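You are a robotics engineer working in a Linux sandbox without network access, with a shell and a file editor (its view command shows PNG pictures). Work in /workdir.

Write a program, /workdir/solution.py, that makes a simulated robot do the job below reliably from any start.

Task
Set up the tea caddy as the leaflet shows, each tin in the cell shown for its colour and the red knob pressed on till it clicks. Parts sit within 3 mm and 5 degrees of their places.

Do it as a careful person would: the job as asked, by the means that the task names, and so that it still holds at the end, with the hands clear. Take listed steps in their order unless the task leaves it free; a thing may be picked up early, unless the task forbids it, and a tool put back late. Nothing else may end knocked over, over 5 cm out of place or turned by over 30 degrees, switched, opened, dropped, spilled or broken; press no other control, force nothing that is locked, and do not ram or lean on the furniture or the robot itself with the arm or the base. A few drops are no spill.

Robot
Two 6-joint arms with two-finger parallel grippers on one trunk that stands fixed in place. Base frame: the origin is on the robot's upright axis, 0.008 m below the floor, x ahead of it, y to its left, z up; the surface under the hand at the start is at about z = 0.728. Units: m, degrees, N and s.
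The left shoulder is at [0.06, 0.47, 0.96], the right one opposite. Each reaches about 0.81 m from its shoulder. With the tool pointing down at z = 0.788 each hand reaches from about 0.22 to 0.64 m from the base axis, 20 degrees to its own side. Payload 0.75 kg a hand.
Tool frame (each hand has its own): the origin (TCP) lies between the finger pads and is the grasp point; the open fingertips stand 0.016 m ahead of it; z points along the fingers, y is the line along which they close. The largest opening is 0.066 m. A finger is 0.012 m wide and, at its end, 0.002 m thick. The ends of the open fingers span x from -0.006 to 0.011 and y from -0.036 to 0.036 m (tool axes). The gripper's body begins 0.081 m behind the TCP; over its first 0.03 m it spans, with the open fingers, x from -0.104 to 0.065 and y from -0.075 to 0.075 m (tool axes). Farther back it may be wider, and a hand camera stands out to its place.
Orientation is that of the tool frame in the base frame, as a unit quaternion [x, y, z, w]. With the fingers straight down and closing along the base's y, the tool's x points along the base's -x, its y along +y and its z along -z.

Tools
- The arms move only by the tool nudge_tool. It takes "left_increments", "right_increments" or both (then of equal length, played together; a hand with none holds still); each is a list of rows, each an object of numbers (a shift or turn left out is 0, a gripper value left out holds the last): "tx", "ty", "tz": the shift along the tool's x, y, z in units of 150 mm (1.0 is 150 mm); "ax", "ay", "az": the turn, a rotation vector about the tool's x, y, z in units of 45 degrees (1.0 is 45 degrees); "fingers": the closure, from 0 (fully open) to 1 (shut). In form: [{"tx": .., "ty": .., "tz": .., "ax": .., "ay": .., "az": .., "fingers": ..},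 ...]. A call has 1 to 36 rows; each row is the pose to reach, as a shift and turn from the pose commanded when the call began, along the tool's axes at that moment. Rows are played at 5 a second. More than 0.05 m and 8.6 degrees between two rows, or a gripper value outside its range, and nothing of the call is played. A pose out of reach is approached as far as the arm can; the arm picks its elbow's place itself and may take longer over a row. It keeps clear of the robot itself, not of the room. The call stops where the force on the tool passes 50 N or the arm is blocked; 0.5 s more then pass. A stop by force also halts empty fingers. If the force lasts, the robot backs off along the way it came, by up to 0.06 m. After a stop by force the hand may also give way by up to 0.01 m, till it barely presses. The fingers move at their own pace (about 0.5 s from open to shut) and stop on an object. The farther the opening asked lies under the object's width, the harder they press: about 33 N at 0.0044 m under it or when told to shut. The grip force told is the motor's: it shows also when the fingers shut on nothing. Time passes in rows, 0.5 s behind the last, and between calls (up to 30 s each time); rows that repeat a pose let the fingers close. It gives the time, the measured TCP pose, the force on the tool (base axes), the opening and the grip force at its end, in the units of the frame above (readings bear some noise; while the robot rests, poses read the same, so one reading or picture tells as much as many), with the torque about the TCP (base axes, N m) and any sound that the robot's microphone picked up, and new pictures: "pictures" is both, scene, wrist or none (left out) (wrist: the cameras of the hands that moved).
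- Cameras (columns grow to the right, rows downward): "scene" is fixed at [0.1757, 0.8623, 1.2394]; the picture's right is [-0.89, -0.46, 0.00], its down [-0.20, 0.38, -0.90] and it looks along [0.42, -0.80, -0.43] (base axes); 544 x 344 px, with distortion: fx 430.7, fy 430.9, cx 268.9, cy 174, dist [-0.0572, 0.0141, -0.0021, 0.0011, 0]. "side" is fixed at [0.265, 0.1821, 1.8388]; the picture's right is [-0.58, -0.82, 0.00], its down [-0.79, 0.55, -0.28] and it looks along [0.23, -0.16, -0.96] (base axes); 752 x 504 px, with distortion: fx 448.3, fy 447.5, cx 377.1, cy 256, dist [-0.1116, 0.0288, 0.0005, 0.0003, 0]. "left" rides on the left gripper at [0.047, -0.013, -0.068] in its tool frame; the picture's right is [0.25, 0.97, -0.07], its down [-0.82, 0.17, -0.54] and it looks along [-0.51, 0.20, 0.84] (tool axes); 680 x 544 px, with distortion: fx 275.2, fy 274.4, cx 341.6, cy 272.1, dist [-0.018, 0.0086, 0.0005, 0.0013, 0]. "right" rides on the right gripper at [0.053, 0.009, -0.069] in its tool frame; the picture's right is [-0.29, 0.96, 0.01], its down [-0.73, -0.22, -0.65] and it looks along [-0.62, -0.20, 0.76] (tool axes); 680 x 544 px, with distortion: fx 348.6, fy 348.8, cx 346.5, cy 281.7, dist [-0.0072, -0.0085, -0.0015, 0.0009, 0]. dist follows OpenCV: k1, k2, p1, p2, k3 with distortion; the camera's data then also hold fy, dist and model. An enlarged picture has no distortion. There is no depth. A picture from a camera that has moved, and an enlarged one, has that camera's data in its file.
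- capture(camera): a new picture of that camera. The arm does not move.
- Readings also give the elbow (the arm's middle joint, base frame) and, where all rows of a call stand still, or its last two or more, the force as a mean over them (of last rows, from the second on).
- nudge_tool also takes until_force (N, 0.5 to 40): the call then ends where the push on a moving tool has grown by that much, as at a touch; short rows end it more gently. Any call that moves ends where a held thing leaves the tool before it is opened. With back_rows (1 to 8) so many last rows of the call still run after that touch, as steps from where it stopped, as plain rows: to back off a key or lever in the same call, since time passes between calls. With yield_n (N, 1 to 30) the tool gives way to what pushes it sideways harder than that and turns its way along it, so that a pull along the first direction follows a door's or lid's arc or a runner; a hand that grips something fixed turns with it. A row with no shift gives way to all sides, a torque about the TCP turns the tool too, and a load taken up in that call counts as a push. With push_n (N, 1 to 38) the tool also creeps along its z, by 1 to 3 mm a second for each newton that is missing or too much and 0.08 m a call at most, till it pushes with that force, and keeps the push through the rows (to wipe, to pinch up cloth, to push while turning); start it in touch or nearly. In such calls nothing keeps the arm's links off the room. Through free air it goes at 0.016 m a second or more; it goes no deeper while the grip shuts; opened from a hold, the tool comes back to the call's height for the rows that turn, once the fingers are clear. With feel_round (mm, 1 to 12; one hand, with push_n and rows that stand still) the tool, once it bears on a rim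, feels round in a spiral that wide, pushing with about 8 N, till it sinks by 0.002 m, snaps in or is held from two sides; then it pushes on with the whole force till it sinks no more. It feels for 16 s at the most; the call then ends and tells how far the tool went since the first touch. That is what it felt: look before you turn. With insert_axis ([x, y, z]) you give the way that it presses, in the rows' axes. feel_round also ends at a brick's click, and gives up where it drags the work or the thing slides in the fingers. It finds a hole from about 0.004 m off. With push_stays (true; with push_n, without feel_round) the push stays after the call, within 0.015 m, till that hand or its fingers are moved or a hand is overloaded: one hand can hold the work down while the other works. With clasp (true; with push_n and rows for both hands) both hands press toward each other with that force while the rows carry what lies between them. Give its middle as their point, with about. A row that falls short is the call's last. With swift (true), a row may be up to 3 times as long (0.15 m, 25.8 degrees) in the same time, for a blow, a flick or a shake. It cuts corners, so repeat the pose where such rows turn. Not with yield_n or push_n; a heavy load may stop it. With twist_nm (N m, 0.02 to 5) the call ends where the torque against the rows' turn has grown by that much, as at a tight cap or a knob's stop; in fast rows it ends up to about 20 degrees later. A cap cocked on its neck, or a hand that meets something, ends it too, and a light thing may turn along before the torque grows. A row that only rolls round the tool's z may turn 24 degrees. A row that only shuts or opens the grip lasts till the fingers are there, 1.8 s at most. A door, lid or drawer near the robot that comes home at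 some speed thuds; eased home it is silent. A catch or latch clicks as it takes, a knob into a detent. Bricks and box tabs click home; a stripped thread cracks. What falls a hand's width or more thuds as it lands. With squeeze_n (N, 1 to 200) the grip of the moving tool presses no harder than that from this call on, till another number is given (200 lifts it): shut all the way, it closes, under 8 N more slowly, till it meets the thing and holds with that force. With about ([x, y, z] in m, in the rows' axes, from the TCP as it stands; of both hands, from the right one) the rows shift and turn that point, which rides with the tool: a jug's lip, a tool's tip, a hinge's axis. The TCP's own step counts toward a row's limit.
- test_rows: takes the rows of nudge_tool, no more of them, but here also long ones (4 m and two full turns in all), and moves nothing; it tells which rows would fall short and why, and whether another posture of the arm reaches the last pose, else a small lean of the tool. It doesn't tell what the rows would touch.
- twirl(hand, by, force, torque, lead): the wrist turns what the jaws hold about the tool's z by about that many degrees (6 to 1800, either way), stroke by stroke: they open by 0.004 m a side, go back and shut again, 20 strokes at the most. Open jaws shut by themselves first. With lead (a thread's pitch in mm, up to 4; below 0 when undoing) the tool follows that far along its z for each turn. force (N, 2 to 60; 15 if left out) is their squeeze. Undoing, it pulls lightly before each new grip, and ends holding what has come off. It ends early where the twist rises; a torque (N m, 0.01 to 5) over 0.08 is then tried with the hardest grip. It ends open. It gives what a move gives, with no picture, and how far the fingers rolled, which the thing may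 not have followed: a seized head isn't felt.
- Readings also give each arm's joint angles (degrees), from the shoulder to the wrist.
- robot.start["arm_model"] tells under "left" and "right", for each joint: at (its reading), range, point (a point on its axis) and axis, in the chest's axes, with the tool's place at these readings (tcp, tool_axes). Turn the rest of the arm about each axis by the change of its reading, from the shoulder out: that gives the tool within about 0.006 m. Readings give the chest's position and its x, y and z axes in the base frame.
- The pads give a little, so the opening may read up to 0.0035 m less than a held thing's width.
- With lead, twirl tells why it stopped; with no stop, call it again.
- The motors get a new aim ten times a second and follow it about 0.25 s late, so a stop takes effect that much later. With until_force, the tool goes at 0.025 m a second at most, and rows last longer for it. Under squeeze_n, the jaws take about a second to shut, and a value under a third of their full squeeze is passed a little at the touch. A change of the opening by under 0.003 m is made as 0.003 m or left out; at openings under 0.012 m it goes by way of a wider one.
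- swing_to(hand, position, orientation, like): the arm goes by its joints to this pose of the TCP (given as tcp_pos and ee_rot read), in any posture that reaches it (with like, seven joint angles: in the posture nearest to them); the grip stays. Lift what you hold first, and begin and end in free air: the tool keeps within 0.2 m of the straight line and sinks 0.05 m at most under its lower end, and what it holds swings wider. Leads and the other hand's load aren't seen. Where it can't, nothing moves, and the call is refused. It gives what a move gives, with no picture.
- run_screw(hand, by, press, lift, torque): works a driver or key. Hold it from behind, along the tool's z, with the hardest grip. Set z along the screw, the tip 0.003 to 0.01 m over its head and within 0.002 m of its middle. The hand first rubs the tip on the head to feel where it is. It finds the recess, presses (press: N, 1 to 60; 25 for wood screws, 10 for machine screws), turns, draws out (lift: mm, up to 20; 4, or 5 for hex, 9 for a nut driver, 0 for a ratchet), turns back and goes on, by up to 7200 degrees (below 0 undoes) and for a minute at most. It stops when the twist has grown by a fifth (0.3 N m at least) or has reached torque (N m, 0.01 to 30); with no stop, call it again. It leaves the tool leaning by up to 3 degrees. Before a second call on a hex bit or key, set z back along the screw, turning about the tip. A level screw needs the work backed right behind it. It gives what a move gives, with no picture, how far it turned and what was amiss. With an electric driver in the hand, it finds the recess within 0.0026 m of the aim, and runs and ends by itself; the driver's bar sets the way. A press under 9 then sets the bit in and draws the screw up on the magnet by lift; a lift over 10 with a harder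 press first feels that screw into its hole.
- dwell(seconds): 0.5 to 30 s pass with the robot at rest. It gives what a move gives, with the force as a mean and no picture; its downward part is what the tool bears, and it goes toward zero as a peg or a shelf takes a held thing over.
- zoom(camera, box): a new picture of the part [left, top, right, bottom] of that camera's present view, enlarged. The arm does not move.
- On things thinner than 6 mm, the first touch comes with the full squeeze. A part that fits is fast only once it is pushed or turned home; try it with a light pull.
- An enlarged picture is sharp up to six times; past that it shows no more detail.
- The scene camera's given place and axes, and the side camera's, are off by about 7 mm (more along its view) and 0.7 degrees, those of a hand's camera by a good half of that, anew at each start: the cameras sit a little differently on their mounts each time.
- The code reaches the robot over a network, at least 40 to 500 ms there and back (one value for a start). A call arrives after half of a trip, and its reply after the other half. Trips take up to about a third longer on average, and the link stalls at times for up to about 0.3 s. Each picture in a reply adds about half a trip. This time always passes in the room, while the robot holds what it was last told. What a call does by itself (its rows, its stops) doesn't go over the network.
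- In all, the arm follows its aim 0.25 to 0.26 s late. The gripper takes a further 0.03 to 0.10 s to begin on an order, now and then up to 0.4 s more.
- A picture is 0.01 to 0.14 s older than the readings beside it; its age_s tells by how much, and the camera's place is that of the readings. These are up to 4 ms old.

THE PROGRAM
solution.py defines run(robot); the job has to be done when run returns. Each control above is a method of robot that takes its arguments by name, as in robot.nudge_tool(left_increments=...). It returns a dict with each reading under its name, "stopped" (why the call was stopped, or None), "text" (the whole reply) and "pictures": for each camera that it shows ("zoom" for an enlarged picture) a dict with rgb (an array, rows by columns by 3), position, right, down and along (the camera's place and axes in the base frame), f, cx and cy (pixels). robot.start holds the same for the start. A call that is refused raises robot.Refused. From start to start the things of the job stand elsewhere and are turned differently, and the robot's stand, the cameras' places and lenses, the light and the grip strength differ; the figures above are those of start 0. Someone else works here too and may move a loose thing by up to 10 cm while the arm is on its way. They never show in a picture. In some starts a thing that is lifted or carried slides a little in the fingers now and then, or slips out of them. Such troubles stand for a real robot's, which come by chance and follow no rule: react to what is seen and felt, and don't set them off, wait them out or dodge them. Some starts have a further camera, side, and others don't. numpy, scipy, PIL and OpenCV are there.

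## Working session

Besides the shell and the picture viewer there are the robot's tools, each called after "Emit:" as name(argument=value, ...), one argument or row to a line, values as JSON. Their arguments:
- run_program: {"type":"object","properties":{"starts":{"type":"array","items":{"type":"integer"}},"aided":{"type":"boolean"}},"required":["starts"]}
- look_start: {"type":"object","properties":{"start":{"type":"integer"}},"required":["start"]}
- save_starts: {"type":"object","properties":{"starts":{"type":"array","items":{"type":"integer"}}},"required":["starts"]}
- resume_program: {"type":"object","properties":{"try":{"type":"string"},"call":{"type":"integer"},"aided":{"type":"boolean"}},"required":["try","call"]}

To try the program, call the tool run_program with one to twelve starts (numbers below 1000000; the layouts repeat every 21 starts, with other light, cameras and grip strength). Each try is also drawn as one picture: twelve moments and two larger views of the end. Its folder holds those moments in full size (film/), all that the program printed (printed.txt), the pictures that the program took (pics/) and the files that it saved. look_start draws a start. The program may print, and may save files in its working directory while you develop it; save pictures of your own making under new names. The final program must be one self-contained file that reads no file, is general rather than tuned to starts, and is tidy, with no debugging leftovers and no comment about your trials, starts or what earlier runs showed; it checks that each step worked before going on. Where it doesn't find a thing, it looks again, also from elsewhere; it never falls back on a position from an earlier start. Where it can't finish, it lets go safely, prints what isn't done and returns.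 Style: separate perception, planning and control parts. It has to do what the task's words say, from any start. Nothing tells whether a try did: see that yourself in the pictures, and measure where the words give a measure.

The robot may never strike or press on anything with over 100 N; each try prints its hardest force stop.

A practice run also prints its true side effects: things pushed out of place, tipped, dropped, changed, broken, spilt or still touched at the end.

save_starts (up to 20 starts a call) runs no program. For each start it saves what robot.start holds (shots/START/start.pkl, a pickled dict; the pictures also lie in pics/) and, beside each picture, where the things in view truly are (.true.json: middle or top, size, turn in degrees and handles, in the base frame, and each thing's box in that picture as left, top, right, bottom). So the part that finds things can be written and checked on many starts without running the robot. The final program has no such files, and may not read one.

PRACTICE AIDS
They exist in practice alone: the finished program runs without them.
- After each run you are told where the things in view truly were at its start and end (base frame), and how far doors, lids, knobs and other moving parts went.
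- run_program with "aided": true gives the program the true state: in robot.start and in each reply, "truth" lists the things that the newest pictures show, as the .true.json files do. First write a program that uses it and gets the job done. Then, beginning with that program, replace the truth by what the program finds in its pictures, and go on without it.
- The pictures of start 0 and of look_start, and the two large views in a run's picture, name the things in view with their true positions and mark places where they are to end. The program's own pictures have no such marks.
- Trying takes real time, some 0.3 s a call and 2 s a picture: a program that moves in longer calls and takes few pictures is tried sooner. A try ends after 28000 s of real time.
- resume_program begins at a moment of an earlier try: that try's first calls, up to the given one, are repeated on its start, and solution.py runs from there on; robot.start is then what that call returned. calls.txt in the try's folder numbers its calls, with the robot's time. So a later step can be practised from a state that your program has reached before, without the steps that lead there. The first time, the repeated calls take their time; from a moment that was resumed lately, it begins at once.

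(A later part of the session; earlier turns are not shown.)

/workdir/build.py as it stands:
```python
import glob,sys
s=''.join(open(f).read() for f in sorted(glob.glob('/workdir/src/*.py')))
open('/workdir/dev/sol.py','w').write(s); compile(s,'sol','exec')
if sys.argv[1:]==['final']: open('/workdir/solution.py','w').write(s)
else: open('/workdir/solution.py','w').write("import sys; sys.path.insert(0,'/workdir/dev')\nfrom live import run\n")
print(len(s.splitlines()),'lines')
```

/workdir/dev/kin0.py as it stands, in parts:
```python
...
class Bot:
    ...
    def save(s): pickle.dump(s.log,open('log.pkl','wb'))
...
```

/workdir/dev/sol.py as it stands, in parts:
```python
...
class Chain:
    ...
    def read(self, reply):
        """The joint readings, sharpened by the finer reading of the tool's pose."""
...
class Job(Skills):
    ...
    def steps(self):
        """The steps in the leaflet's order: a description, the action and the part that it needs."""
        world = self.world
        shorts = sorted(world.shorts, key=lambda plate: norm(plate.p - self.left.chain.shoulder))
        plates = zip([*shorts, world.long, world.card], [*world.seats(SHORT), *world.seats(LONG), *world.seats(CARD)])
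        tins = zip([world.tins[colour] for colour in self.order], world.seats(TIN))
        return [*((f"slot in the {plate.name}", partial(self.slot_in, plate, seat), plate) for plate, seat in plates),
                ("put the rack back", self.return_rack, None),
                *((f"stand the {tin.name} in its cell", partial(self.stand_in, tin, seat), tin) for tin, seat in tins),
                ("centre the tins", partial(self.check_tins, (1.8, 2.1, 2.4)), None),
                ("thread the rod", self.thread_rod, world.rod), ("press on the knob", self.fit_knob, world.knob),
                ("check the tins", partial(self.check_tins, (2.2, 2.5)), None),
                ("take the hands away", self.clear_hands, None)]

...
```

```bash
cd /workdir && PYTHONPATH=. python3 - <<'E'
from dev.ed import *
sub('k_job','partial(self.check_tins, (2.2, 2.5))','partial(self.check_tins, (2.1, 2.4))')
E
echo '{}' > dev/plan.json; python3 build.py final; python3 -m py_compile solution.py; awk 'length>120' solution.py | wc -l; cp solution.py bak/solution_065.py; cp -r src bak/23; diff bak/solution_062.py solution.py; grep -n "open(\|pickle\|import " solution.py
```

```text
3172 lines
0
2435c2435
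<             if (suspect.parent or unseen and suspect in world.small) and not world.missing:
---
>             if (suspect.parent or unseen and (suspect in world.small or self.planner.variety)) and not world.missing:
2921c2921
<         The caddy slides away when the rod catches, so each stretch is checked by eye.
---
>         The caddy slides away when the rod catches, so the stretches start short and each is checked by eye.
2942c2942
<             aimed = to_go()
---
>             aimed, stretch = to_go(), 8 * MM
2946c2946,2949
<                 aimed = depth - shoulder - 5 * MM if to_go() > depth - shoulder else to_go() - 60 * MM
---
>                 if to_go() > depth - shoulder:
>                     aimed = depth - shoulder - 5 * MM
>                 else:
>                     aimed, stretch = to_go() - stretch, min(3 * stretch, 60 * MM)
3085c3088
<                 ("check the tins", partial(self.check_tins, (2.9,)), None),
---
>                 ("check the tins", partial(self.check_tins, (2.1, 2.4)), None),
13:import contextlib
14:import itertools
15:import os
16:from collections import Counter
17:from functools import cache, partial
21:import cv2
22:import numpy as np
23:from scipy.ndimage import gaussian_filter
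24:from scipy.optimize import least_squares, linear_sum_assignment
25:from scipy.spatial import ConvexHull
26:from scipy.spatial.transform import Rotation
```

Emit:
run_program(
  starts=[411,412,413,414,415,416,417,418,419,420,421,422],
)

```text
start 411: the program ran to its end; ended at 1215 s after 892 calls; force stops 0; side effects: none; picture: runs/065_start411/film.png
truly, at the start (base frame, m): tea caddy middle [0.597, -0.041, 0.808], turned -93.0 degrees; short divider middle [0.448, 0.277, 0.756], turned -79.0 degrees; short divider middle [0.49, 0.285, 0.756], turned -79.0 degrees; short divider middle [0.532, 0.293, 0.756], turned -79.0 degrees; long divider middle [0.574, 0.3, 0.756], turned -79.0 degrees; tea menu card middle [0.616, 0.308, 0.794], turned -79.0 degrees; assam tea tin middle [0.501, -0.354, 0.77], turned -121.0 degrees; green tea tin middle [0.492, -0.47, 0.77], turned -83.0 degrees; chamomile tea tin middle [0.487, -0.268, 0.77], turned -84.0 degrees; mint tea tin middle [0.698, -0.383, 0.77], turned -106.0 degrees; rooibos tea tin middle [0.299, -0.291, 0.77], turned -77.0 degrees; berry tea tin middle [0.627, -0.272, 0.77], turned -113.0 degrees; jasmine tea tin middle [0.408, -0.341, 0.77], turned -135.0 degrees; chai tea tin middle [0.738, -0.315, 0.77], turned -96.0 degrees; caddy handle middle [0.418, 0.001, 0.75], turned 171.0 degrees; handle knob middle [0.428, -0.228, 0.736], turned -87.0 degrees
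truly, at the end (base frame, m): tea caddy middle [0.286, 0.017, 0.808], turned -91.0 degrees; short divider middle [0.279, -0.053, 0.756], turned 179.0 degrees; short divider middle [0.28, 0.017, 0.756], turned -1.0 degrees; short divider middle [0.282, 0.086, 0.756], turned -1.0 degrees; long divider middle [0.28, 0.016, 0.756], turned -91.0 degrees; tea menu card middle [0.363, 0.015, 0.818], turned -91.0 degrees; assam tea tin middle [0.248, 0.122, 0.778], turned -61.0 degrees; green tea tin middle [0.246, 0.051, 0.778], turned -39.0 degrees; chamomile tea tin middle [0.245, -0.017, 0.778], turned -70.0 degrees; mint tea tin middle [0.244, -0.086, 0.778], turned 164.0 degrees; rooibos tea tin middle [0.319, 0.12, 0.778], turned 102.0 degrees; berry tea tin middle [0.315, 0.051, 0.778], turned -98.0 degrees; jasmine tea tin middle [0.315, -0.019, 0.778], turned -118.0 degrees; chai tea tin middle [0.313, -0.087, 0.778], turned 39.0 degrees; caddy handle middle [0.279, 0.013, 0.868], turned 179.0 degrees; handle knob middle [0.284, 0.187, 0.868], turned -1.0 degrees
Trouble: the orange tin isn't where it was expected.
The caddy is set up, and the knob has clicked.

start 412: the program ran to its end; ended at 1108 s after 794 calls; force stops 0; side effects: none; picture: runs/065_start412/film.png
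truly, at the start (base frame, m): tea caddy middle [0.585, -0.05, 0.79], turned -116.0 degrees; short divider middle [0.475, 0.318, 0.741], turned -104.0 degrees; short divider middle [0.514, 0.308, 0.741], turned -104.0 degrees; short divider middle [0.553, 0.299, 0.741], turned -104.0 degrees; long divider middle [0.592, 0.289, 0.741], turned -104.0 degrees; tea menu card middle [0.631, 0.279, 0.776], turned -104.0 degrees; assam tea tin middle [0.52, -0.409, 0.753], turned -142.0 degrees; green tea tin middle [0.703, -0.281, 0.753], turned -81.0 degrees; chamomile tea tin middle [0.344, -0.242, 0.753], turned -92.0 degrees; mint tea tin middle [0.636, -0.251, 0.753], turned -83.0 degrees; rooibos tea tin middle [0.537, -0.326, 0.753], turned -81.0 degrees; berry tea tin middle [0.396, -0.426, 0.753], turned -92.0 degrees; jasmine tea tin middle [0.596, -0.451, 0.753], turned -107.0 degrees; chai tea tin middle [0.698, -0.354, 0.753], turned -107.0 degrees; caddy handle middle [0.452, 0.005, 0.735], turned 165.0 degrees; handle knob middle [0.543, -0.263, 0.721], turned -74.0 degrees
truly, at the end (base frame, m): tea caddy middle [0.297, 0.022, 0.79], turned -90.0 degrees; short divider middle [0.291, -0.043, 0.741], turned 180.0 degrees; short divider middle [0.291, 0.022, 0.741], turned 0.0 degrees; short divider middle [0.291, 0.087, 0.741], turned 0.0 degrees; long divider middle [0.291, 0.022, 0.741], turned -90.0 degrees; tea menu card middle [0.367, 0.021, 0.799], turned -90.0 degrees; assam tea tin middle [0.259, 0.12, 0.761], turned -97.0 degrees; green tea tin middle [0.258, 0.054, 0.761], turned -36.0 degrees; chamomile tea tin middle [0.258, -0.009, 0.761], turned -93.0 degrees; mint tea tin middle [0.258, -0.076, 0.761], turned -143.0 degrees; rooibos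 tea tin middle [0.323, 0.12, 0.761], turned -21.0 degrees; berry tea tin middle [0.324, 0.055, 0.761], turned 103.0 degrees; jasmine tea tin middle [0.325, -0.01, 0.761], turned -77.0 degrees; chai tea tin middle [0.324, -0.076, 0.761], turned 87.0 degrees; caddy handle middle [0.291, 0.018, 0.845], turned -180.0 degrees; handle knob middle [0.29, 0.182, 0.845], turned 0.0 degrees
The caddy is set up, and the knob has clicked.

start 413: the program ran to its end; ended at 1285 s after 809 calls; force stops 0; side effects: none; picture: runs/065_start413/film.png
truly, at the start (base frame, m): tea caddy middle [0.588, -0.034, 0.805], turned -101.0 degrees; short divider middle [0.4, 0.203, 0.759], turned -64.0 degrees; short divider middle [0.432, 0.226, 0.759], turned -64.0 degrees; short divider middle [0.466, 0.243, 0.759], turned -64.0 degrees; long divider middle [0.501, 0.26, 0.759], turned -64.0 degrees; tea menu card middle [0.535, 0.276, 0.793], turned -64.0 degrees; assam tea tin middle [0.385, -0.289, 0.771], turned -103.0 degrees; green tea tin middle [0.627, -0.341, 0.771], turned -106.0 degrees; chamomile tea tin middle [0.354, -0.346, 0.771], turned -105.0 degrees; mint tea tin middle [0.621, -0.273, 0.771], turned -126.0 degrees; rooibos tea tin middle [0.648, -0.453, 0.771], turned -114.0 degrees; berry tea tin middle [0.499, -0.358, 0.771], turned -79.0 degrees; jasmine tea tin middle [0.53, -0.294, 0.771], turned -102.0 degrees; chai tea tin middle [0.56, -0.453, 0.771], turned -107.0 degrees; caddy handle middle [0.412, -0.065, 0.753], turned 172.0 degrees; handle knob middle [0.528, -0.212, 0.74], turned -84.0 degrees
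truly, at the end (base frame, m): tea caddy middle [0.283, 0.019, 0.805], turned -89.0 degrees; short divider middle [0.278, -0.044, 0.759], turned -179.0 degrees; short divider middle [0.277, 0.019, 0.759], turned 1.0 degrees; short divider middle [0.276, 0.081, 0.759], turned 1.0 degrees; long divider middle [0.277, 0.018, 0.759], turned 91.0 degrees; tea menu card middle [0.352, 0.019, 0.814], turned -89.0 degrees; assam tea tin middle [0.246, 0.112, 0.778], turned -72.0 degrees; green tea tin middle [0.247, 0.049, 0.778], turned -104.0 degrees; chamomile tea tin middle [0.246, -0.014, 0.778], turned -89.0 degrees; mint tea tin middle [0.247, -0.074, 0.778], turned 175.0 degrees; rooibos tea tin middle [0.308, 0.113, 0.778], turned -53.0 degrees; berry tea tin middle [0.307, 0.049, 0.778], turned -62.0 degrees; jasmine tea tin middle [0.308, -0.012, 0.778], turned -72.0 degrees; chai tea tin middle [0.309, -0.073, 0.778], turned 164.0 degrees; caddy handle middle [0.277, 0.015, 0.859], turned -179.0 degrees; handle knob middle [0.275, 0.171, 0.859], turned 1.0 degrees
Trouble: the caddy isn't where it was expected.
The caddy is set up, and the knob has clicked.

start 414: the program ran to its end; ended at 1133 s after 814 calls; force stops 0; side effects: none; picture: runs/065_start414/film.png
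truly, at the start (base frame, m): tea caddy middle [0.566, -0.054, 0.797], turned -88.0 degrees; short divider middle [0.377, 0.236, 0.746], turned -71.0 degrees; short divider middle [0.416, 0.25, 0.746], turned -71.0 degrees; short divider middle [0.456, 0.264, 0.746], turned -71.0 degrees; long divider middle [0.496, 0.277, 0.746], turned -71.0 degrees; tea menu card middle [0.536, 0.291, 0.783], turned -71.0 degrees; assam tea tin middle [0.27, -0.369, 0.759], turned -112.0 degrees; green tea tin middle [0.352, -0.31, 0.759], turned -117.0 degrees; chamomile tea tin middle [0.48, -0.374, 0.759], turned -105.0 degrees; mint tea tin middle [0.709, -0.309, 0.759], turned -138.0 degrees; rooibos tea tin middle [0.519, -0.26, 0.759], turned -72.0 degrees; berry tea tin middle [0.675, -0.421, 0.759], turned -79.0 degrees; jasmine tea tin middle [0.597, -0.311, 0.759], turned -127.0 degrees; chai tea tin middle [0.581, -0.512, 0.759], turned -102.0 degrees; caddy handle middle [0.425, -0.041, 0.739], turned 170.0 degrees; handle knob middle [0.357, -0.233, 0.725], turned -119.0 degrees
truly, at the end (base frame, m): tea caddy middle [0.284, 0.006, 0.797], turned -90.0 degrees; short divider middle [0.279, -0.063, 0.746], turned -180.0 degrees; short divider middle [0.278, 0.006, 0.746], turned 0.0 degrees; short divider middle [0.277, 0.074, 0.746], turned 0.0 degrees; long divider middle [0.278, 0.006, 0.746], turned -90.0 degrees; tea menu card middle [0.358, 0.007, 0.807], turned -90.0 degrees; assam tea tin middle [0.243, 0.108, 0.768], turned 68.0 degrees; green tea tin middle [0.244, 0.039, 0.768], turned -123.0 degrees; chamomile tea tin middle [0.245, -0.028, 0.768], turned -75.0 degrees; mint tea tin middle [0.245, -0.098, 0.768], turned -138.0 degrees; rooibos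 tea tin middle [0.312, 0.109, 0.768], turned 58.0 degrees; berry tea tin middle [0.312, 0.04, 0.768], turned -49.0 degrees; jasmine tea tin middle [0.313, -0.028, 0.768], turned -112.0 degrees; chai tea tin middle [0.312, -0.097, 0.768], turned 168.0 degrees; caddy handle middle [0.278, 0.002, 0.856], turned -179.0 degrees; handle knob middle [0.276, 0.174, 0.856], turned -179.0 degrees
Trouble: stopped in row 1 (right hand): the held thing left the tool; the commanded pose is now the measured one.
Trouble: stopped in row 10 (right hand): the held thing left the tool; the commanded pose is now the measured one.
The caddy is set up, and the knob has clicked.

start 415: the program ran to its end; ended at 1098 s after 782 calls; force stops 0; side effects: none; picture: runs/065_start415/film.png
truly, at the start (base frame, m): tea caddy middle [0.585, -0.062, 0.791], turned -90.0 degrees; short divider middle [0.463, 0.266, 0.745], turned -64.0 degrees; short divider middle [0.497, 0.283, 0.745], turned -64.0 degrees; short divider middle [0.531, 0.299, 0.745], turned -64.0 degrees; long divider middle [0.565, 0.316, 0.745], turned -64.0 degrees; tea menu card middle [0.599, 0.332, 0.779], turned -64.0 degrees; assam tea tin middle [0.646, -0.398, 0.757], turned -117.0 degrees; green tea tin middle [0.582, -0.486, 0.757], turned -105.0 degrees; chamomile tea tin middle [0.587, -0.285, 0.757], turned -49.0 degrees; mint tea tin middle [0.49, -0.381, 0.757], turned -105.0 degrees; rooibos tea tin middle [0.709, -0.152, 0.757], turned -83.0 degrees; berry tea tin middle [0.412, -0.367, 0.757], turned -34.0 degrees; jasmine tea tin middle [0.33, -0.331, 0.757], turned -134.0 degrees; chai tea tin middle [0.387, -0.436, 0.757], turned -53.0 degrees; caddy handle middle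 [0.439, -0.052, 0.739], turned 1.0 degrees; handle knob middle [0.445, -0.286, 0.727], turned -79.0 degrees
truly, at the end (base frame, m): tea caddy middle [0.294, 0.021, 0.791], turned -90.0 degrees; short divider middle [0.289, -0.04, 0.745], turned -180.0 degrees; short divider middle [0.289, 0.021, 0.745], turned 0.0 degrees; short divider middle [0.288, 0.083, 0.745], turned -180.0 degrees; long divider middle [0.289, 0.022, 0.745], turned -90.0 degrees; tea menu card middle [0.36, 0.021, 0.799], turned -90.0 degrees; assam tea tin middle [0.258, 0.114, 0.764], turned -58.0 degrees; green tea tin middle [0.258, 0.053, 0.764], turned -61.0 degrees; chamomile tea tin middle [0.258, -0.009, 0.764], turned -19.0 degrees; mint tea tin middle [0.259, -0.071, 0.764], turned -165.0 degrees; rooibos tea tin middle [0.32, 0.114, 0.764], turned -67.0 degrees; berry tea tin middle [0.32, 0.053, 0.764], turned 160.0 degrees; jasmine tea tin middle [0.32, -0.009, 0.764], turned 46.0 degrees; chai tea tin middle [0.321, -0.07, 0.764], turned -143.0 degrees; caddy handle middle [0.288, 0.018, 0.843], turned 0.0 degrees; handle knob middle [0.288, 0.171, 0.843], turned 0.0 degrees
The caddy is set up, and the knob has clicked.

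start 416: the program ran to its end; ended at 1635 s after 969 calls; force stops 0; side effects: none; picture: runs/065_start416/film.png
truly, at the start (base frame, m): tea caddy middle [0.582, -0.119, 0.805], turned -118.0 degrees; short divider middle [0.437, 0.273, 0.757], turned -95.0 degrees; short divider middle [0.476, 0.27, 0.757], turned -95.0 degrees; short divider middle [0.515, 0.267, 0.757], turned -95.0 degrees; long divider middle [0.554, 0.264, 0.757], turned -95.0 degrees; tea menu card middle [0.594, 0.261, 0.792], turned -95.0 degrees; assam tea tin middle [0.595, -0.309, 0.77], turned -99.0 degrees; green tea tin middle [0.712, -0.264, 0.77], turned -77.0 degrees; chamomile tea tin middle [0.615, -0.503, 0.77], turned -54.0 degrees; mint tea tin middle [0.337, -0.354, 0.77], turned -122.0 degrees; rooibos tea tin middle [0.374, -0.521, 0.77], turned -76.0 degrees; berry tea tin middle [0.48, -0.386, 0.77], turned -64.0 degrees; jasmine tea tin middle [0.671, -0.424, 0.77], turned -81.0 degrees; chai tea tin middle [0.565, -0.394, 0.77], turned -105.0 degrees; caddy handle middle [0.422, 0.0, 0.745], turned 153.0 degrees; handle knob middle [0.306, -0.22, 0.738], turned -117.0 degrees
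truly, at the end (base frame, m): tea caddy middle [0.292, 0.04, 0.805], turned -90.0 degrees; short divider middle [0.287, -0.024, 0.757], turned 0.0 degrees; short divider middle [0.287, 0.04, 0.757], turned 0.0 degrees; short divider middle [0.287, 0.104, 0.757], turned 0.0 degrees; long divider middle [0.287, 0.039, 0.757], turned -90.0 degrees; tea menu card middle [0.361, 0.04, 0.814], turned -90.0 degrees; assam tea tin middle [0.254, 0.136, 0.778], turned -53.0 degrees; green tea tin middle [0.254, 0.07, 0.778], turned -16.0 degrees; chamomile tea tin middle [0.255, 0.008, 0.778], turned -10.0 degrees; mint tea tin middle [0.255, -0.058, 0.778], turned 163.0 degrees; rooibos tea tin middle [0.319, 0.136, 0.778], turned 163.0 degrees; berry tea tin middle [0.318, 0.072, 0.778], turned 130.0 degrees; jasmine tea tin middle [0.319, 0.008, 0.778], turned -51.0 degrees; chai tea tin middle [0.319, -0.058, 0.778], turned 150.0 degrees; caddy handle middle [0.286, 0.036, 0.86], turned -180.0 degrees; handle knob middle [0.285, 0.197, 0.86], turned -180.0 degrees
Trouble: the orange tin isn't found.
The caddy is set up, and the knob has clicked.

start 417: the program ran to its end; ended at 1751 s after 991 calls; force stops 0; side effects: none; picture: runs/065_start417/film.png
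truly, at the start (base frame, m): tea caddy middle [0.575, 0.031, 0.793], turned -91.0 degrees; short divider middle [0.505, 0.352, 0.744], turned -85.0 degrees; short divider middle [0.544, 0.356, 0.744], turned -85.0 degrees; short divider middle [0.584, 0.359, 0.744], turned -85.0 degrees; long divider middle [0.624, 0.357, 0.744], turned -86.0 degrees; tea menu card middle [0.664, 0.365, 0.78], turned -85.0 degrees; assam tea tin middle [0.682, -0.363, 0.757], turned -132.0 degrees; green tea tin middle [0.437, -0.389, 0.757], turned -142.0 degrees; chamomile tea tin middle [0.709, -0.188, 0.757], turned -34.0 degrees; mint tea tin middle [0.634, -0.217, 0.757], turned -97.0 degrees; rooibos tea tin middle [0.51, -0.365, 0.757], turned -86.0 degrees; berry tea tin middle [0.496, -0.253, 0.757], turned -66.0 degrees; jasmine tea tin middle [0.335, -0.244, 0.757], turned -120.0 degrees; chai tea tin middle [0.611, -0.333, 0.757], turned -72.0 degrees; caddy handle middle [0.424, 0.015, 0.738], turned -173.0 degrees; handle knob middle [0.306, -0.024, 0.725], turned -73.0 degrees
truly, at the end (base frame, m): tea caddy middle [0.284, 0.018, 0.793], turned -90.0 degrees; short divider middle [0.279, -0.048, 0.744], turned -180.0 degrees; short divider middle [0.278, 0.018, 0.744], turned 0.0 degrees; short divider middle [0.278, 0.082, 0.744], turned -180.0 degrees; long divider middle [0.278, 0.017, 0.744], turned 90.0 degrees; tea menu card middle [0.353, 0.017, 0.802], turned -89.0 degrees; assam tea tin middle [0.246, 0.116, 0.765], turned -100.0 degrees; green tea tin middle [0.246, 0.05, 0.765], turned -110.0 degrees; chamomile tea tin middle [0.246, -0.014, 0.765], turned 71.0 degrees; mint tea tin middle [0.245, -0.079, 0.765], turned 173.0 degrees; rooibos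 tea tin middle [0.31, 0.115, 0.765], turned 139.0 degrees; berry tea tin middle [0.311, 0.05, 0.765], turned -67.0 degrees; jasmine tea tin middle [0.31, -0.015, 0.765], turned -135.0 degrees; chai tea tin middle [0.31, -0.08, 0.765], turned -177.0 degrees; caddy handle middle [0.277, 0.014, 0.848], turned -180.0 degrees; handle knob middle [0.277, 0.176, 0.848], turned -180.0 degrees
Trouble: the orange tin isn't where it was expected.
The caddy is set up, and the knob has clicked.

start 418: the program ran to its end; ended at 1158 s after 807 calls; force stops 0; side effects: none; picture: runs/065_start418/film.png
truly, at the start (base frame, m): tea caddy middle [0.572, -0.029, 0.796], turned -95.0 degrees; short divider middle [0.417, 0.302, 0.75], turned -114.0 degrees; short divider middle [0.455, 0.298, 0.75], turned -114.0 degrees; short divider middle [0.49, 0.283, 0.75], turned -114.0 degrees; long divider middle [0.524, 0.268, 0.75], turned -114.0 degrees; tea menu card middle [0.558, 0.253, 0.783], turned -114.0 degrees; assam tea tin middle [0.744, -0.302, 0.762], turned -92.0 degrees; green tea tin middle [0.572, -0.458, 0.762], turned -139.0 degrees; chamomile tea tin middle [0.643, -0.437, 0.762], turned -32.0 degrees; mint tea tin middle [0.398, -0.338, 0.762], turned -95.0 degrees; rooibos tea tin middle [0.687, -0.161, 0.762], turned -73.0 degrees; berry tea tin middle [0.62, -0.247, 0.762], turned -38.0 degrees; jasmine tea tin middle [0.297, -0.3, 0.762], turned -113.0 degrees; chai tea tin middle [0.532, -0.336, 0.762], turned -114.0 degrees; caddy handle middle [0.415, -0.019, 0.744], turned -172.0 degrees; handle knob middle [0.466, -0.291, 0.732], turned -81.0 degrees
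truly, at the end (base frame, m): tea caddy middle [0.282, 0.02, 0.796], turned -90.0 degrees; short divider middle [0.276, -0.041, 0.75], turned 180.0 degrees; short divider middle [0.276, 0.02, 0.75], turned 180.0 degrees; short divider middle [0.277, 0.081, 0.75], turned 180.0 degrees; long divider middle [0.276, 0.02, 0.75], turned -90.0 degrees; tea menu card middle [0.347, 0.019, 0.804], turned -90.0 degrees; assam tea tin middle [0.246, 0.111, 0.769], turned -33.0 degrees; green tea tin middle [0.247, 0.05, 0.769], turned -95.0 degrees; chamomile tea tin middle [0.246, -0.01, 0.769], turned 11.0 degrees; mint tea tin middle [0.246, -0.071, 0.769], turned -153.0 degrees; rooibos tea tin middle [0.307, 0.113, 0.769], turned -56.0 degrees; berry tea tin middle [0.308, 0.05, 0.769], turned -39.0 degrees; jasmine tea tin middle [0.306, -0.011, 0.769], turned 65.0 degrees; chai tea tin middle [0.307, -0.07, 0.769], turned 140.0 degrees; caddy handle middle [0.276, 0.016, 0.848], turned 0.0 degrees; handle knob middle [0.276, 0.169, 0.848], turned 180.0 degrees
Trouble: the purple tin isn't where it was expected.
Trouble: stopped in row 7 (right hand): the held thing left the tool; the commanded pose is now the measured one.
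The caddy is set up, and the knob has clicked.

start 419: the program ran to its end; ended at 1417 s after 913 calls; force stops 0; side effects: none; picture: runs/065_start419/film.png
truly, at the start (base frame, m): tea caddy middle [0.616, 0.052, 0.8], turned -84.0 degrees; short divider middle [0.398, 0.317, 0.754], turned -80.0 degrees; short divider middle [0.433, 0.335, 0.754], turned -80.0 degrees; short divider middle [0.471, 0.341, 0.754], turned -80.0 degrees; long divider middle [0.508, 0.348, 0.754], turned -80.0 degrees; tea menu card middle [0.545, 0.354, 0.788], turned -80.0 degrees; assam tea tin middle [0.548, -0.279, 0.766], turned -106.0 degrees; green tea tin middle [0.691, -0.268, 0.766], turned -131.0 degrees; chamomile tea tin middle [0.535, -0.206, 0.766], turned -28.0 degrees; mint tea tin middle [0.374, -0.205, 0.766], turned -103.0 degrees; rooibos tea tin middle [0.721, -0.212, 0.766], turned -67.0 degrees; berry tea tin middle [0.598, -0.341, 0.766], turned -80.0 degrees; jasmine tea tin middle [0.404, -0.305, 0.766], turned -80.0 degrees; chai tea tin middle [0.732, -0.313, 0.766], turned -89.0 degrees; caddy handle middle [0.432, 0.048, 0.748], turned -170.0 degrees; handle knob middle [0.438, -0.226, 0.735], turned -67.0 degrees
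truly, at the end (base frame, m): tea caddy middle [0.284, 0.022, 0.8], turned -90.0 degrees; short divider middle [0.279, -0.04, 0.754], turned -180.0 degrees; short divider middle [0.278, 0.022, 0.754], turned 0.0 degrees; short divider middle [0.278, 0.084, 0.754], turned 0.0 degrees; long divider middle [0.278, 0.023, 0.754], turned -90.0 degrees; tea menu card middle [0.35, 0.023, 0.809], turned -90.0 degrees; assam tea tin middle [0.248, 0.115, 0.773], turned -75.0 degrees; green tea tin middle [0.249, 0.053, 0.773], turned -75.0 degrees; chamomile tea tin middle [0.249, -0.008, 0.773], turned -11.0 degrees; mint tea tin middle [0.248, -0.07, 0.773], turned 167.0 degrees; rooibos tea tin middle [0.31, 0.115, 0.773], turned -111.0 degrees; berry tea tin middle [0.31, 0.054, 0.773], turned -50.0 degrees; jasmine tea tin middle [0.308, -0.008, 0.773], turned 100.0 degrees; chai tea tin middle [0.309, -0.07, 0.773], turned -74.0 degrees; caddy handle middle [0.278, 0.018, 0.853], turned -180.0 degrees; handle knob middle [0.277, 0.173, 0.853], turned -180.0 degrees
Trouble: the caddy isn't where it was expected.
The caddy is set up, and the knob has clicked.

start 420: the program ran to its end; ended at 1331 s after 880 calls; force stops 0; side effects: none; picture: runs/065_start420/film.png
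truly, at the start (base frame, m): tea caddy middle [0.593, -0.031, 0.812], turned -86.0 degrees; short divider middle [0.392, 0.352, 0.76], turned -93.0 degrees; short divider middle [0.435, 0.35, 0.76], turned -93.0 degrees; short divider middle [0.477, 0.348, 0.76], turned -93.0 degrees; long divider middle [0.52, 0.346, 0.76], turned -93.0 degrees; tea menu card middle [0.562, 0.344, 0.798], turned -93.0 degrees; assam tea tin middle [0.436, -0.408, 0.774], turned -80.0 degrees; green tea tin middle [0.694, -0.243, 0.774], turned -101.0 degrees; chamomile tea tin middle [0.569, -0.23, 0.774], turned -109.0 degrees; mint tea tin middle [0.544, -0.38, 0.774], turned -92.0 degrees; rooibos tea tin middle [0.514, -0.31, 0.774], turned -72.0 degrees; berry tea tin middle [0.353, -0.251, 0.774], turned -64.0 degrees; jasmine tea tin middle [0.63, -0.431, 0.774], turned -91.0 degrees; chai tea tin middle [0.68, -0.339, 0.774], turned -92.0 degrees; caddy handle middle [0.407, 0.02, 0.754], turned 167.0 degrees; handle knob middle [0.484, -0.215, 0.739], turned -127.0 degrees
truly, at the end (base frame, m): tea caddy middle [0.281, 0.045, 0.812], turned -90.0 degrees; short divider middle [0.274, -0.024, 0.76], turned 179.0 degrees; short divider middle [0.275, 0.045, 0.76], turned -1.0 degrees; short divider middle [0.275, 0.114, 0.76], turned 179.0 degrees; long divider middle [0.275, 0.044, 0.76], turned 90.0 degrees; tea menu card middle [0.354, 0.043, 0.821], turned -91.0 degrees; assam tea tin middle [0.241, 0.149, 0.782], turned -49.0 degrees; green tea tin middle [0.241, 0.08, 0.782], turned -113.0 degrees; chamomile tea tin middle [0.239, 0.01, 0.782], turned -95.0 degrees; mint tea tin middle [0.241, -0.058, 0.782], turned -147.0 degrees; rooibos tea tin middle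 [0.311, 0.146, 0.782], turned -13.0 degrees; berry tea tin middle [0.31, 0.079, 0.782], turned -32.0 degrees; jasmine tea tin middle [0.309, 0.01, 0.782], turned -61.0 degrees; chai tea tin middle [0.309, -0.059, 0.782], turned 102.0 degrees; caddy handle middle [0.274, 0.041, 0.871], turned 179.0 degrees; handle knob middle [0.275, 0.214, 0.871], turned -1.0 degrees
The caddy is set up, and the knob has clicked.

start 421: the program ran to its end; ended at 1587 s after 949 calls; force stops 0; side effects: none; picture: runs/065_start421/film.png
truly, at the start (base frame, m): tea caddy middle [0.593, 0.037, 0.805], turned -91.0 degrees; short divider middle [0.523, 0.42, 0.754], turned -117.0 degrees; short divider middle [0.561, 0.4, 0.754], turned -117.0 degrees; short divider middle [0.599, 0.381, 0.754], turned -117.0 degrees; long divider middle [0.637, 0.362, 0.754], turned -117.0 degrees; tea menu card middle [0.674, 0.342, 0.791], turned -117.0 degrees; assam tea tin middle [0.357, -0.154, 0.767], turned -141.0 degrees; green tea tin middle [0.743, -0.331, 0.767], turned -86.0 degrees; chamomile tea tin middle [0.618, -0.352, 0.767], turned -73.0 degrees; mint tea tin middle [0.415, -0.393, 0.767], turned -149.0 degrees; rooibos tea tin middle [0.672, -0.25, 0.767], turned -117.0 degrees; berry tea tin middle [0.578, -0.204, 0.767], turned -79.0 degrees; jasmine tea tin middle [0.587, -0.277, 0.767], turned -167.0 degrees; chai tea tin middle [0.717, -0.165, 0.767], turned -96.0 degrees; caddy handle middle [0.435, 0.049, 0.747], turned 11.0 degrees; handle knob middle [0.492, -0.157, 0.733], turned -127.0 degrees
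truly, at the end (base frame, m): tea caddy middle [0.286, 0.019, 0.805], turned -90.0 degrees; short divider middle [0.28, -0.05, 0.754], turned 0.0 degrees; short divider middle [0.28, 0.019, 0.754], turned 180.0 degrees; short divider middle [0.28, 0.089, 0.754], turned 0.0 degrees; long divider middle [0.279, 0.02, 0.754], turned 90.0 degrees; tea menu card middle [0.361, 0.02, 0.815], turned -90.0 degrees; assam tea tin middle [0.248, 0.123, 0.775], turned 35.0 degrees; green tea tin middle [0.247, 0.054, 0.775], turned 1.0 degrees; chamomile tea tin middle [0.246, -0.015, 0.775], turned -44.0 degrees; mint tea tin middle [0.245, -0.085, 0.775], turned 151.0 degrees; rooibos tea tin middle [0.314, 0.123, 0.775], turned -86.0 degrees; berry tea tin middle [0.315, 0.053, 0.775], turned -112.0 degrees; jasmine tea tin middle [0.315, -0.016, 0.775], turned -152.0 degrees; chai tea tin middle [0.314, -0.084, 0.775], turned 42.0 degrees; caddy handle middle [0.279, 0.016, 0.864], turned 0.0 degrees; handle knob middle [0.279, 0.189, 0.864], turned 0.0 degrees
Trouble: stopped in row 7 (right hand): the held thing left the tool; the commanded pose is now the measured one.
The caddy is set up, and the knob has clicked.

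start 422: the program ran to its end; ended at 1515 s after 940 calls; force stops 0; side effects: none; picture: runs/065_start422/film.png
truly, at the start (base frame, m): tea caddy middle [0.6, 0.033, 0.803], turned -107.0 degrees; short divider middle [0.471, 0.421, 0.753], turned -105.0 degrees; short divider middle [0.511, 0.411, 0.753], turned -105.0 degrees; short divider middle [0.55, 0.4, 0.753], turned -105.0 degrees; long divider middle [0.589, 0.389, 0.753], turned -105.0 degrees; tea menu card middle [0.628, 0.378, 0.789], turned -105.0 degrees; assam tea tin middle [0.53, -0.171, 0.766], turned -107.0 degrees; green tea tin middle [0.571, -0.383, 0.766], turned -109.0 degrees; chamomile tea tin middle [0.439, -0.347, 0.766], turned -49.0 degrees; mint tea tin middle [0.726, -0.233, 0.766], turned -131.0 degrees; rooibos tea tin middle [0.747, -0.349, 0.766], turned -117.0 degrees; berry tea tin middle [0.631, -0.163, 0.766], turned -63.0 degrees; jasmine tea tin middle [0.437, -0.26, 0.766], turned -119.0 degrees; chai tea tin middle [0.557, -0.261, 0.766], turned -82.0 degrees; caddy handle middle [0.446, 0.045, 0.747], turned 176.0 degrees; handle knob middle [0.414, -0.19, 0.733], turned -103.0 degrees
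truly, at the end (base frame, m): tea caddy middle [0.298, 0.022, 0.802], turned -90.0 degrees; short divider middle [0.292, -0.044, 0.753], turned 0.0 degrees; short divider middle [0.292, 0.022, 0.753], turned 180.0 degrees; short divider middle [0.292, 0.089, 0.753], turned 180.0 degrees; long divider middle [0.292, 0.023, 0.753], turned -90.0 degrees; tea menu card middle [0.369, 0.022, 0.812], turned -90.0 degrees; assam tea tin middle [0.26, 0.122, 0.774], turned -82.0 degrees; green tea tin middle [0.26, 0.055, 0.774], turned -79.0 degrees; chamomile tea tin middle [0.26, -0.011, 0.774], turned -12.0 degrees; mint tea tin middle [0.258, -0.077, 0.774], turned -110.0 degrees; rooibos tea tin middle [0.326, 0.121, 0.774], turned -82.0 degrees; berry tea tin middle [0.327, 0.055, 0.774], turned -63.0 degrees; jasmine tea tin middle [0.325, -0.011, 0.774], turned -120.0 degrees; chai tea tin middle [0.324, -0.078, 0.774], turned 58.0 degrees; caddy handle middle [0.291, 0.019, 0.859], turned 180.0 degrees; handle knob middle [0.293, 0.184, 0.859], turned 180.0 degrees
Trouble: stopped in row 6 (right hand): the held thing left the tool; the commanded pose is now the measured one.
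Trouble: stopped in row 9 (right hand): the held thing left the tool; the commanded pose is now the measured one.
Trouble: stopped in row 32 (right hand): the held thing left the tool; the commanded pose is now the measured one.
The caddy is set up, and the knob has clicked.
```

```bash
cd /workdir && cmp solution.py bak/solution_065.py && echo "solution.py = 065"; ls runs/065_start411; cat dev/m060.py | cut -c1-220 | head -40
```

```text
solution.py = 065
calls.txt
film
film.png
pics
printed.txt
solution.py
import numpy as np
# caddy, 3 shorts, long, card, assam, green, chamomile, mint, rooibos, berry, jasmine, chai, handle, knob (x y in mm)
D={372:"286 6 281 -63 280 5 279 74 280 5 360 6 244 108 245 38 246 -29 247 -98 312 110 314 40 316 -27 315 -97 280 2 277 174",
373:"295 20 290 -42 289 20 289 81 289 19 359 21 259 111 260 50 259 -11 261 -72 318 111 320 49 320 -10 321 -71 289 16 287 170",
374:"292 44 286 -20 286 44 286 108 285 44 361 43 256 140 254 75 255 12 254 -52 319 141 318 76 318 12 318 -52 285 41 286 201",
375:"284 1 279 -64 279 1 279 66 279 0 352 0 248 99 247 33 248 -30 247 -96 312 98 312 34 312 -32 311 -96 278 -2 279 160",
376:"282 22 278 -39 277 22 276 83 277 22 348 22 244 113 246 51 248 -9 249 -72 305 114 306 53 307 -9 309 -67 277 18 273 171",
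377:"285 23 280 -39 280 23 279 85 280 23 352 22 248 114 249 54 250 -8 249 -69 310 117 312 54 311 -7 311 -70 279 19 278 174",
378:"283 35 278 -34 277 35 277 104 278 35 358 35 242 139 243 69 243 0 243 -68 312 139 312 69 313 3 311 -67 278 32 276 205",
379:"288 23 280 -46 282 23 282 92 282 23 362 21 248 128 248 57 248 -11 246 -81 319 126 318 57 316 -12 316 -80 281 19 283 192",
380:"298 22 292 -45 292 22 293 88 292 22 369 22 260 121 259 55 259 -11 258 -76 327 120 326 54 326 -10 324 -77 291 18 293 184",
381:"303 22 298 -39 298 22 297 82 297 22 367 23 265 113 268 52 268 -9 269 -70 326 113 328 53 328 -7 330 -69 297 19 295 171",
382:"302 22 295 -46 296 23 296 91 295 23 375 23 263 125 262 58 260 -12 262 -80 330 124 330 56 331 -12 330 -81 295 19 295 189",
383:"288 24 281 -41 282 24 282 90 282 24 358 23 249 122 248 57 249 -7 250 -74 313 123 313 57 315 -8 315 -74 281 21 281 184"}
for k,s in D.items():
    P=np.array(s.split(),float).reshape(-1,2); o=P[1:5].mean(0); sc=(P[3,1]-P[1,1])/130
    A=np.vstack([P[1:5],P[14:]+(0.4,0)]); a=np.polyfit(A[:,1],A[:,0],1)[0]
    L=(P-o)@np.array([[1,a],[-a,1]])
    cells=np.array([(x,y) for x in(-32.5,32.5) for y in (97.5,32.5,-32.5,-97.5)])*sc
    e=np.linalg.norm(L[6:14]-cells,axis=1)
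    print(k,'scale %.3f'%sc,'tins max %.1f'%e.max(),'card',np.round(L[5]-(76*sc,0),1),'handle y %.1f'%L[14,1],'knob %.1f'%(L[15,1]-L[14,1]-162.5*sc))
```

```bash
cd /workdir && python3 - <<'E'
from PIL import Image, ImageDraw
ims=[]
for s in range(411,423):
    im=Image.open(f'runs/065_start{s}/film.png').convert('RGB').crop((960,400,1280,600)).resize((480,300),Image.LANCZOS)
    ImageDraw.Draw(im).text((440,4),str(s),fill=(255,255,0)); ims.append(im)
M=Image.new('RGB',(480*3,300*4))
for i,im in enumerate(ims): M.paste(im,(i%3*480,i//3*300))
M.save('v/end065.png')
E
```

```text
(no output)
```

```bash
cd /workdir && python3 - <<'E'
s=open('dev/m060.py').read()
a=s.index('D={'); b=s.index('for k,s in D')
D='''D={411:"286 17 279 -53 280 17 282 86 280 16 363 15 248 122 246 51 245 -17 244 -86 319 120 315 51 315 -19 313 -87 279 13 284 187",
412:"297 22 291 -43 291 22 291 87 291 22 367 21 259 120 258 54 258 -9 258 -76 323 120 324 55 325 -10 324 -76 291 18 290 182",
413:"283 19 278 -44 277 19 276 81 277 18 352 19 246 112 247 49 246 -14 247 -74 308 113 307 49 308 -12 309 -73 277 15 275 171",
414:"284 6 279 -63 278 6 277 74 278 6 358 7 243 108 244 39 245 -28 245 -98 312 109 312 40 313 -28 312 -97 278 2 276 174",
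415:"294 21 289 -40 289 21 288 83 289 22 360 21 258 114 258 53 258 -9 259 -71 320 114 320 53 320 -9 321 -70 288 18 288 171",
416:"292 40 287 -24 287 40 287 104 287 39 361 40 254 136 254 70 255 8 255 -58 319 136 318 72 319 8 319 -58 286 36 285 197",
417:"284 18 279 -48 278 18 278 82 278 17 353 17 246 116 246 50 246 -14 245 -79 310 115 311 50 310 -15 310 -80 277 14 277 176",
418:"282 20 276 -41 276 20 277 81 276 20 347 19 246 111 247 50 246 -10 246 -71 307 113 308 50 306 -11 307 -70 276 16 276 169",
419:"284 22 279 -40 278 22 278 84 278 23 350 23 248 115 249 53 249 -8 248 -70 310 115 310 54 308 -8 309 -70 278 18 277 173",
420:"281 45 274 -24 275 45 275 114 275 44 354 43 241 149 241 80 239 10 241 -58 311 146 310 79 309 10 309 -59 274 41 275 214",
421:"286 19 280 -50 280 19 280 89 279 20 361 20 248 123 247 54 246 -15 245 -85 314 123 315 53 315 -16 314 -84 279 16 279 189",
422:"298 22 292 -44 292 22 292 89 292 23 369 22 260 122 260 55 260 -11 258 -77 326 121 327 55 325 -11 324 -78 291 19 293 184"}
'''
open('dev/m065.py','w').write(s[:a]+D+s[b:])
E
python3 dev/m065.py; grep -c "left the tool" runs/065_start*/printed.txt; grep -a -c "snap" runs/065_start*/calls.txt; head -3 runs/065_start411/calls.txt | cut -c1-200
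```

```text
411 scale 1.069 tins max 1.6 card [1.5 0.5] handle y -3.5 knob 0.4
412 scale 1.000 tins max 1.7 card [-0.  -1.2] handle y -4.0 knob 1.5
413 scale 0.962 tins max 1.9 card [ 1.9 -0.4] handle y -3.5 knob -0.2
414 scale 1.054 tins max 1.5 card [-0.1  0.3] handle y -3.8 knob 0.8
415 scale 0.946 tins max 1.3 card [-0.7 -0.8] handle y -3.5 knob -0.8
416 scale 0.985 tins max 2.1 card [-0.8 -0.2] handle y -3.7 knob 1.0
417 scale 1.000 tins max 1.9 card [-1.3 -0.6] handle y -3.2 knob -0.5
418 scale 0.938 tins max 1.7 card [-0.6 -0.8] handle y -4.0 knob 0.5
419 scale 0.954 tins max 2.0 card [-0.7  0.3] handle y -4.2 knob 0.0
420 scale 1.062 tins max 2.4 card [-1.4 -1.3] handle y -3.8 knob 0.5
421 scale 1.069 tins max 3.2 card [-0.   0.4] handle y -3.5 knob -0.8
422 scale 1.023 tins max 1.6 card [-0.8  0. ] handle y -3.5 knob -1.2
runs/065_start411/printed.txt:0
runs/065_start412/printed.txt:0
runs/065_start413/printed.txt:0
runs/065_start414/printed.txt:2
runs/065_start415/printed.txt:0
runs/065_start416/printed.txt:0
runs/065_start417/printed.txt:0
runs/065_start418/printed.txt:1
runs/065_start419/printed.txt:0
runs/065_start420/printed.txt:0
runs/065_start421/printed.txt:1
runs/065_start422/printed.txt:3
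runs/065_start411/calls.txt:0
runs/065_start412/calls.txt:0
runs/065_start413/calls.txt:0
runs/065_start414/calls.txt:0
runs/065_start415/calls.txt:0
runs/065_start416/calls.txt:0
runs/065_start417/calls.txt:0
runs/065_start418/calls.txt:0
runs/065_start419/calls.txt:0
runs/065_start420/calls.txt:0
runs/065_start421/calls.txt:0
runs/065_start422/calls.txt:0
1 0.8 s swing_to
2 1.6 s swing_to
3 5.2 s nudge_tool
```

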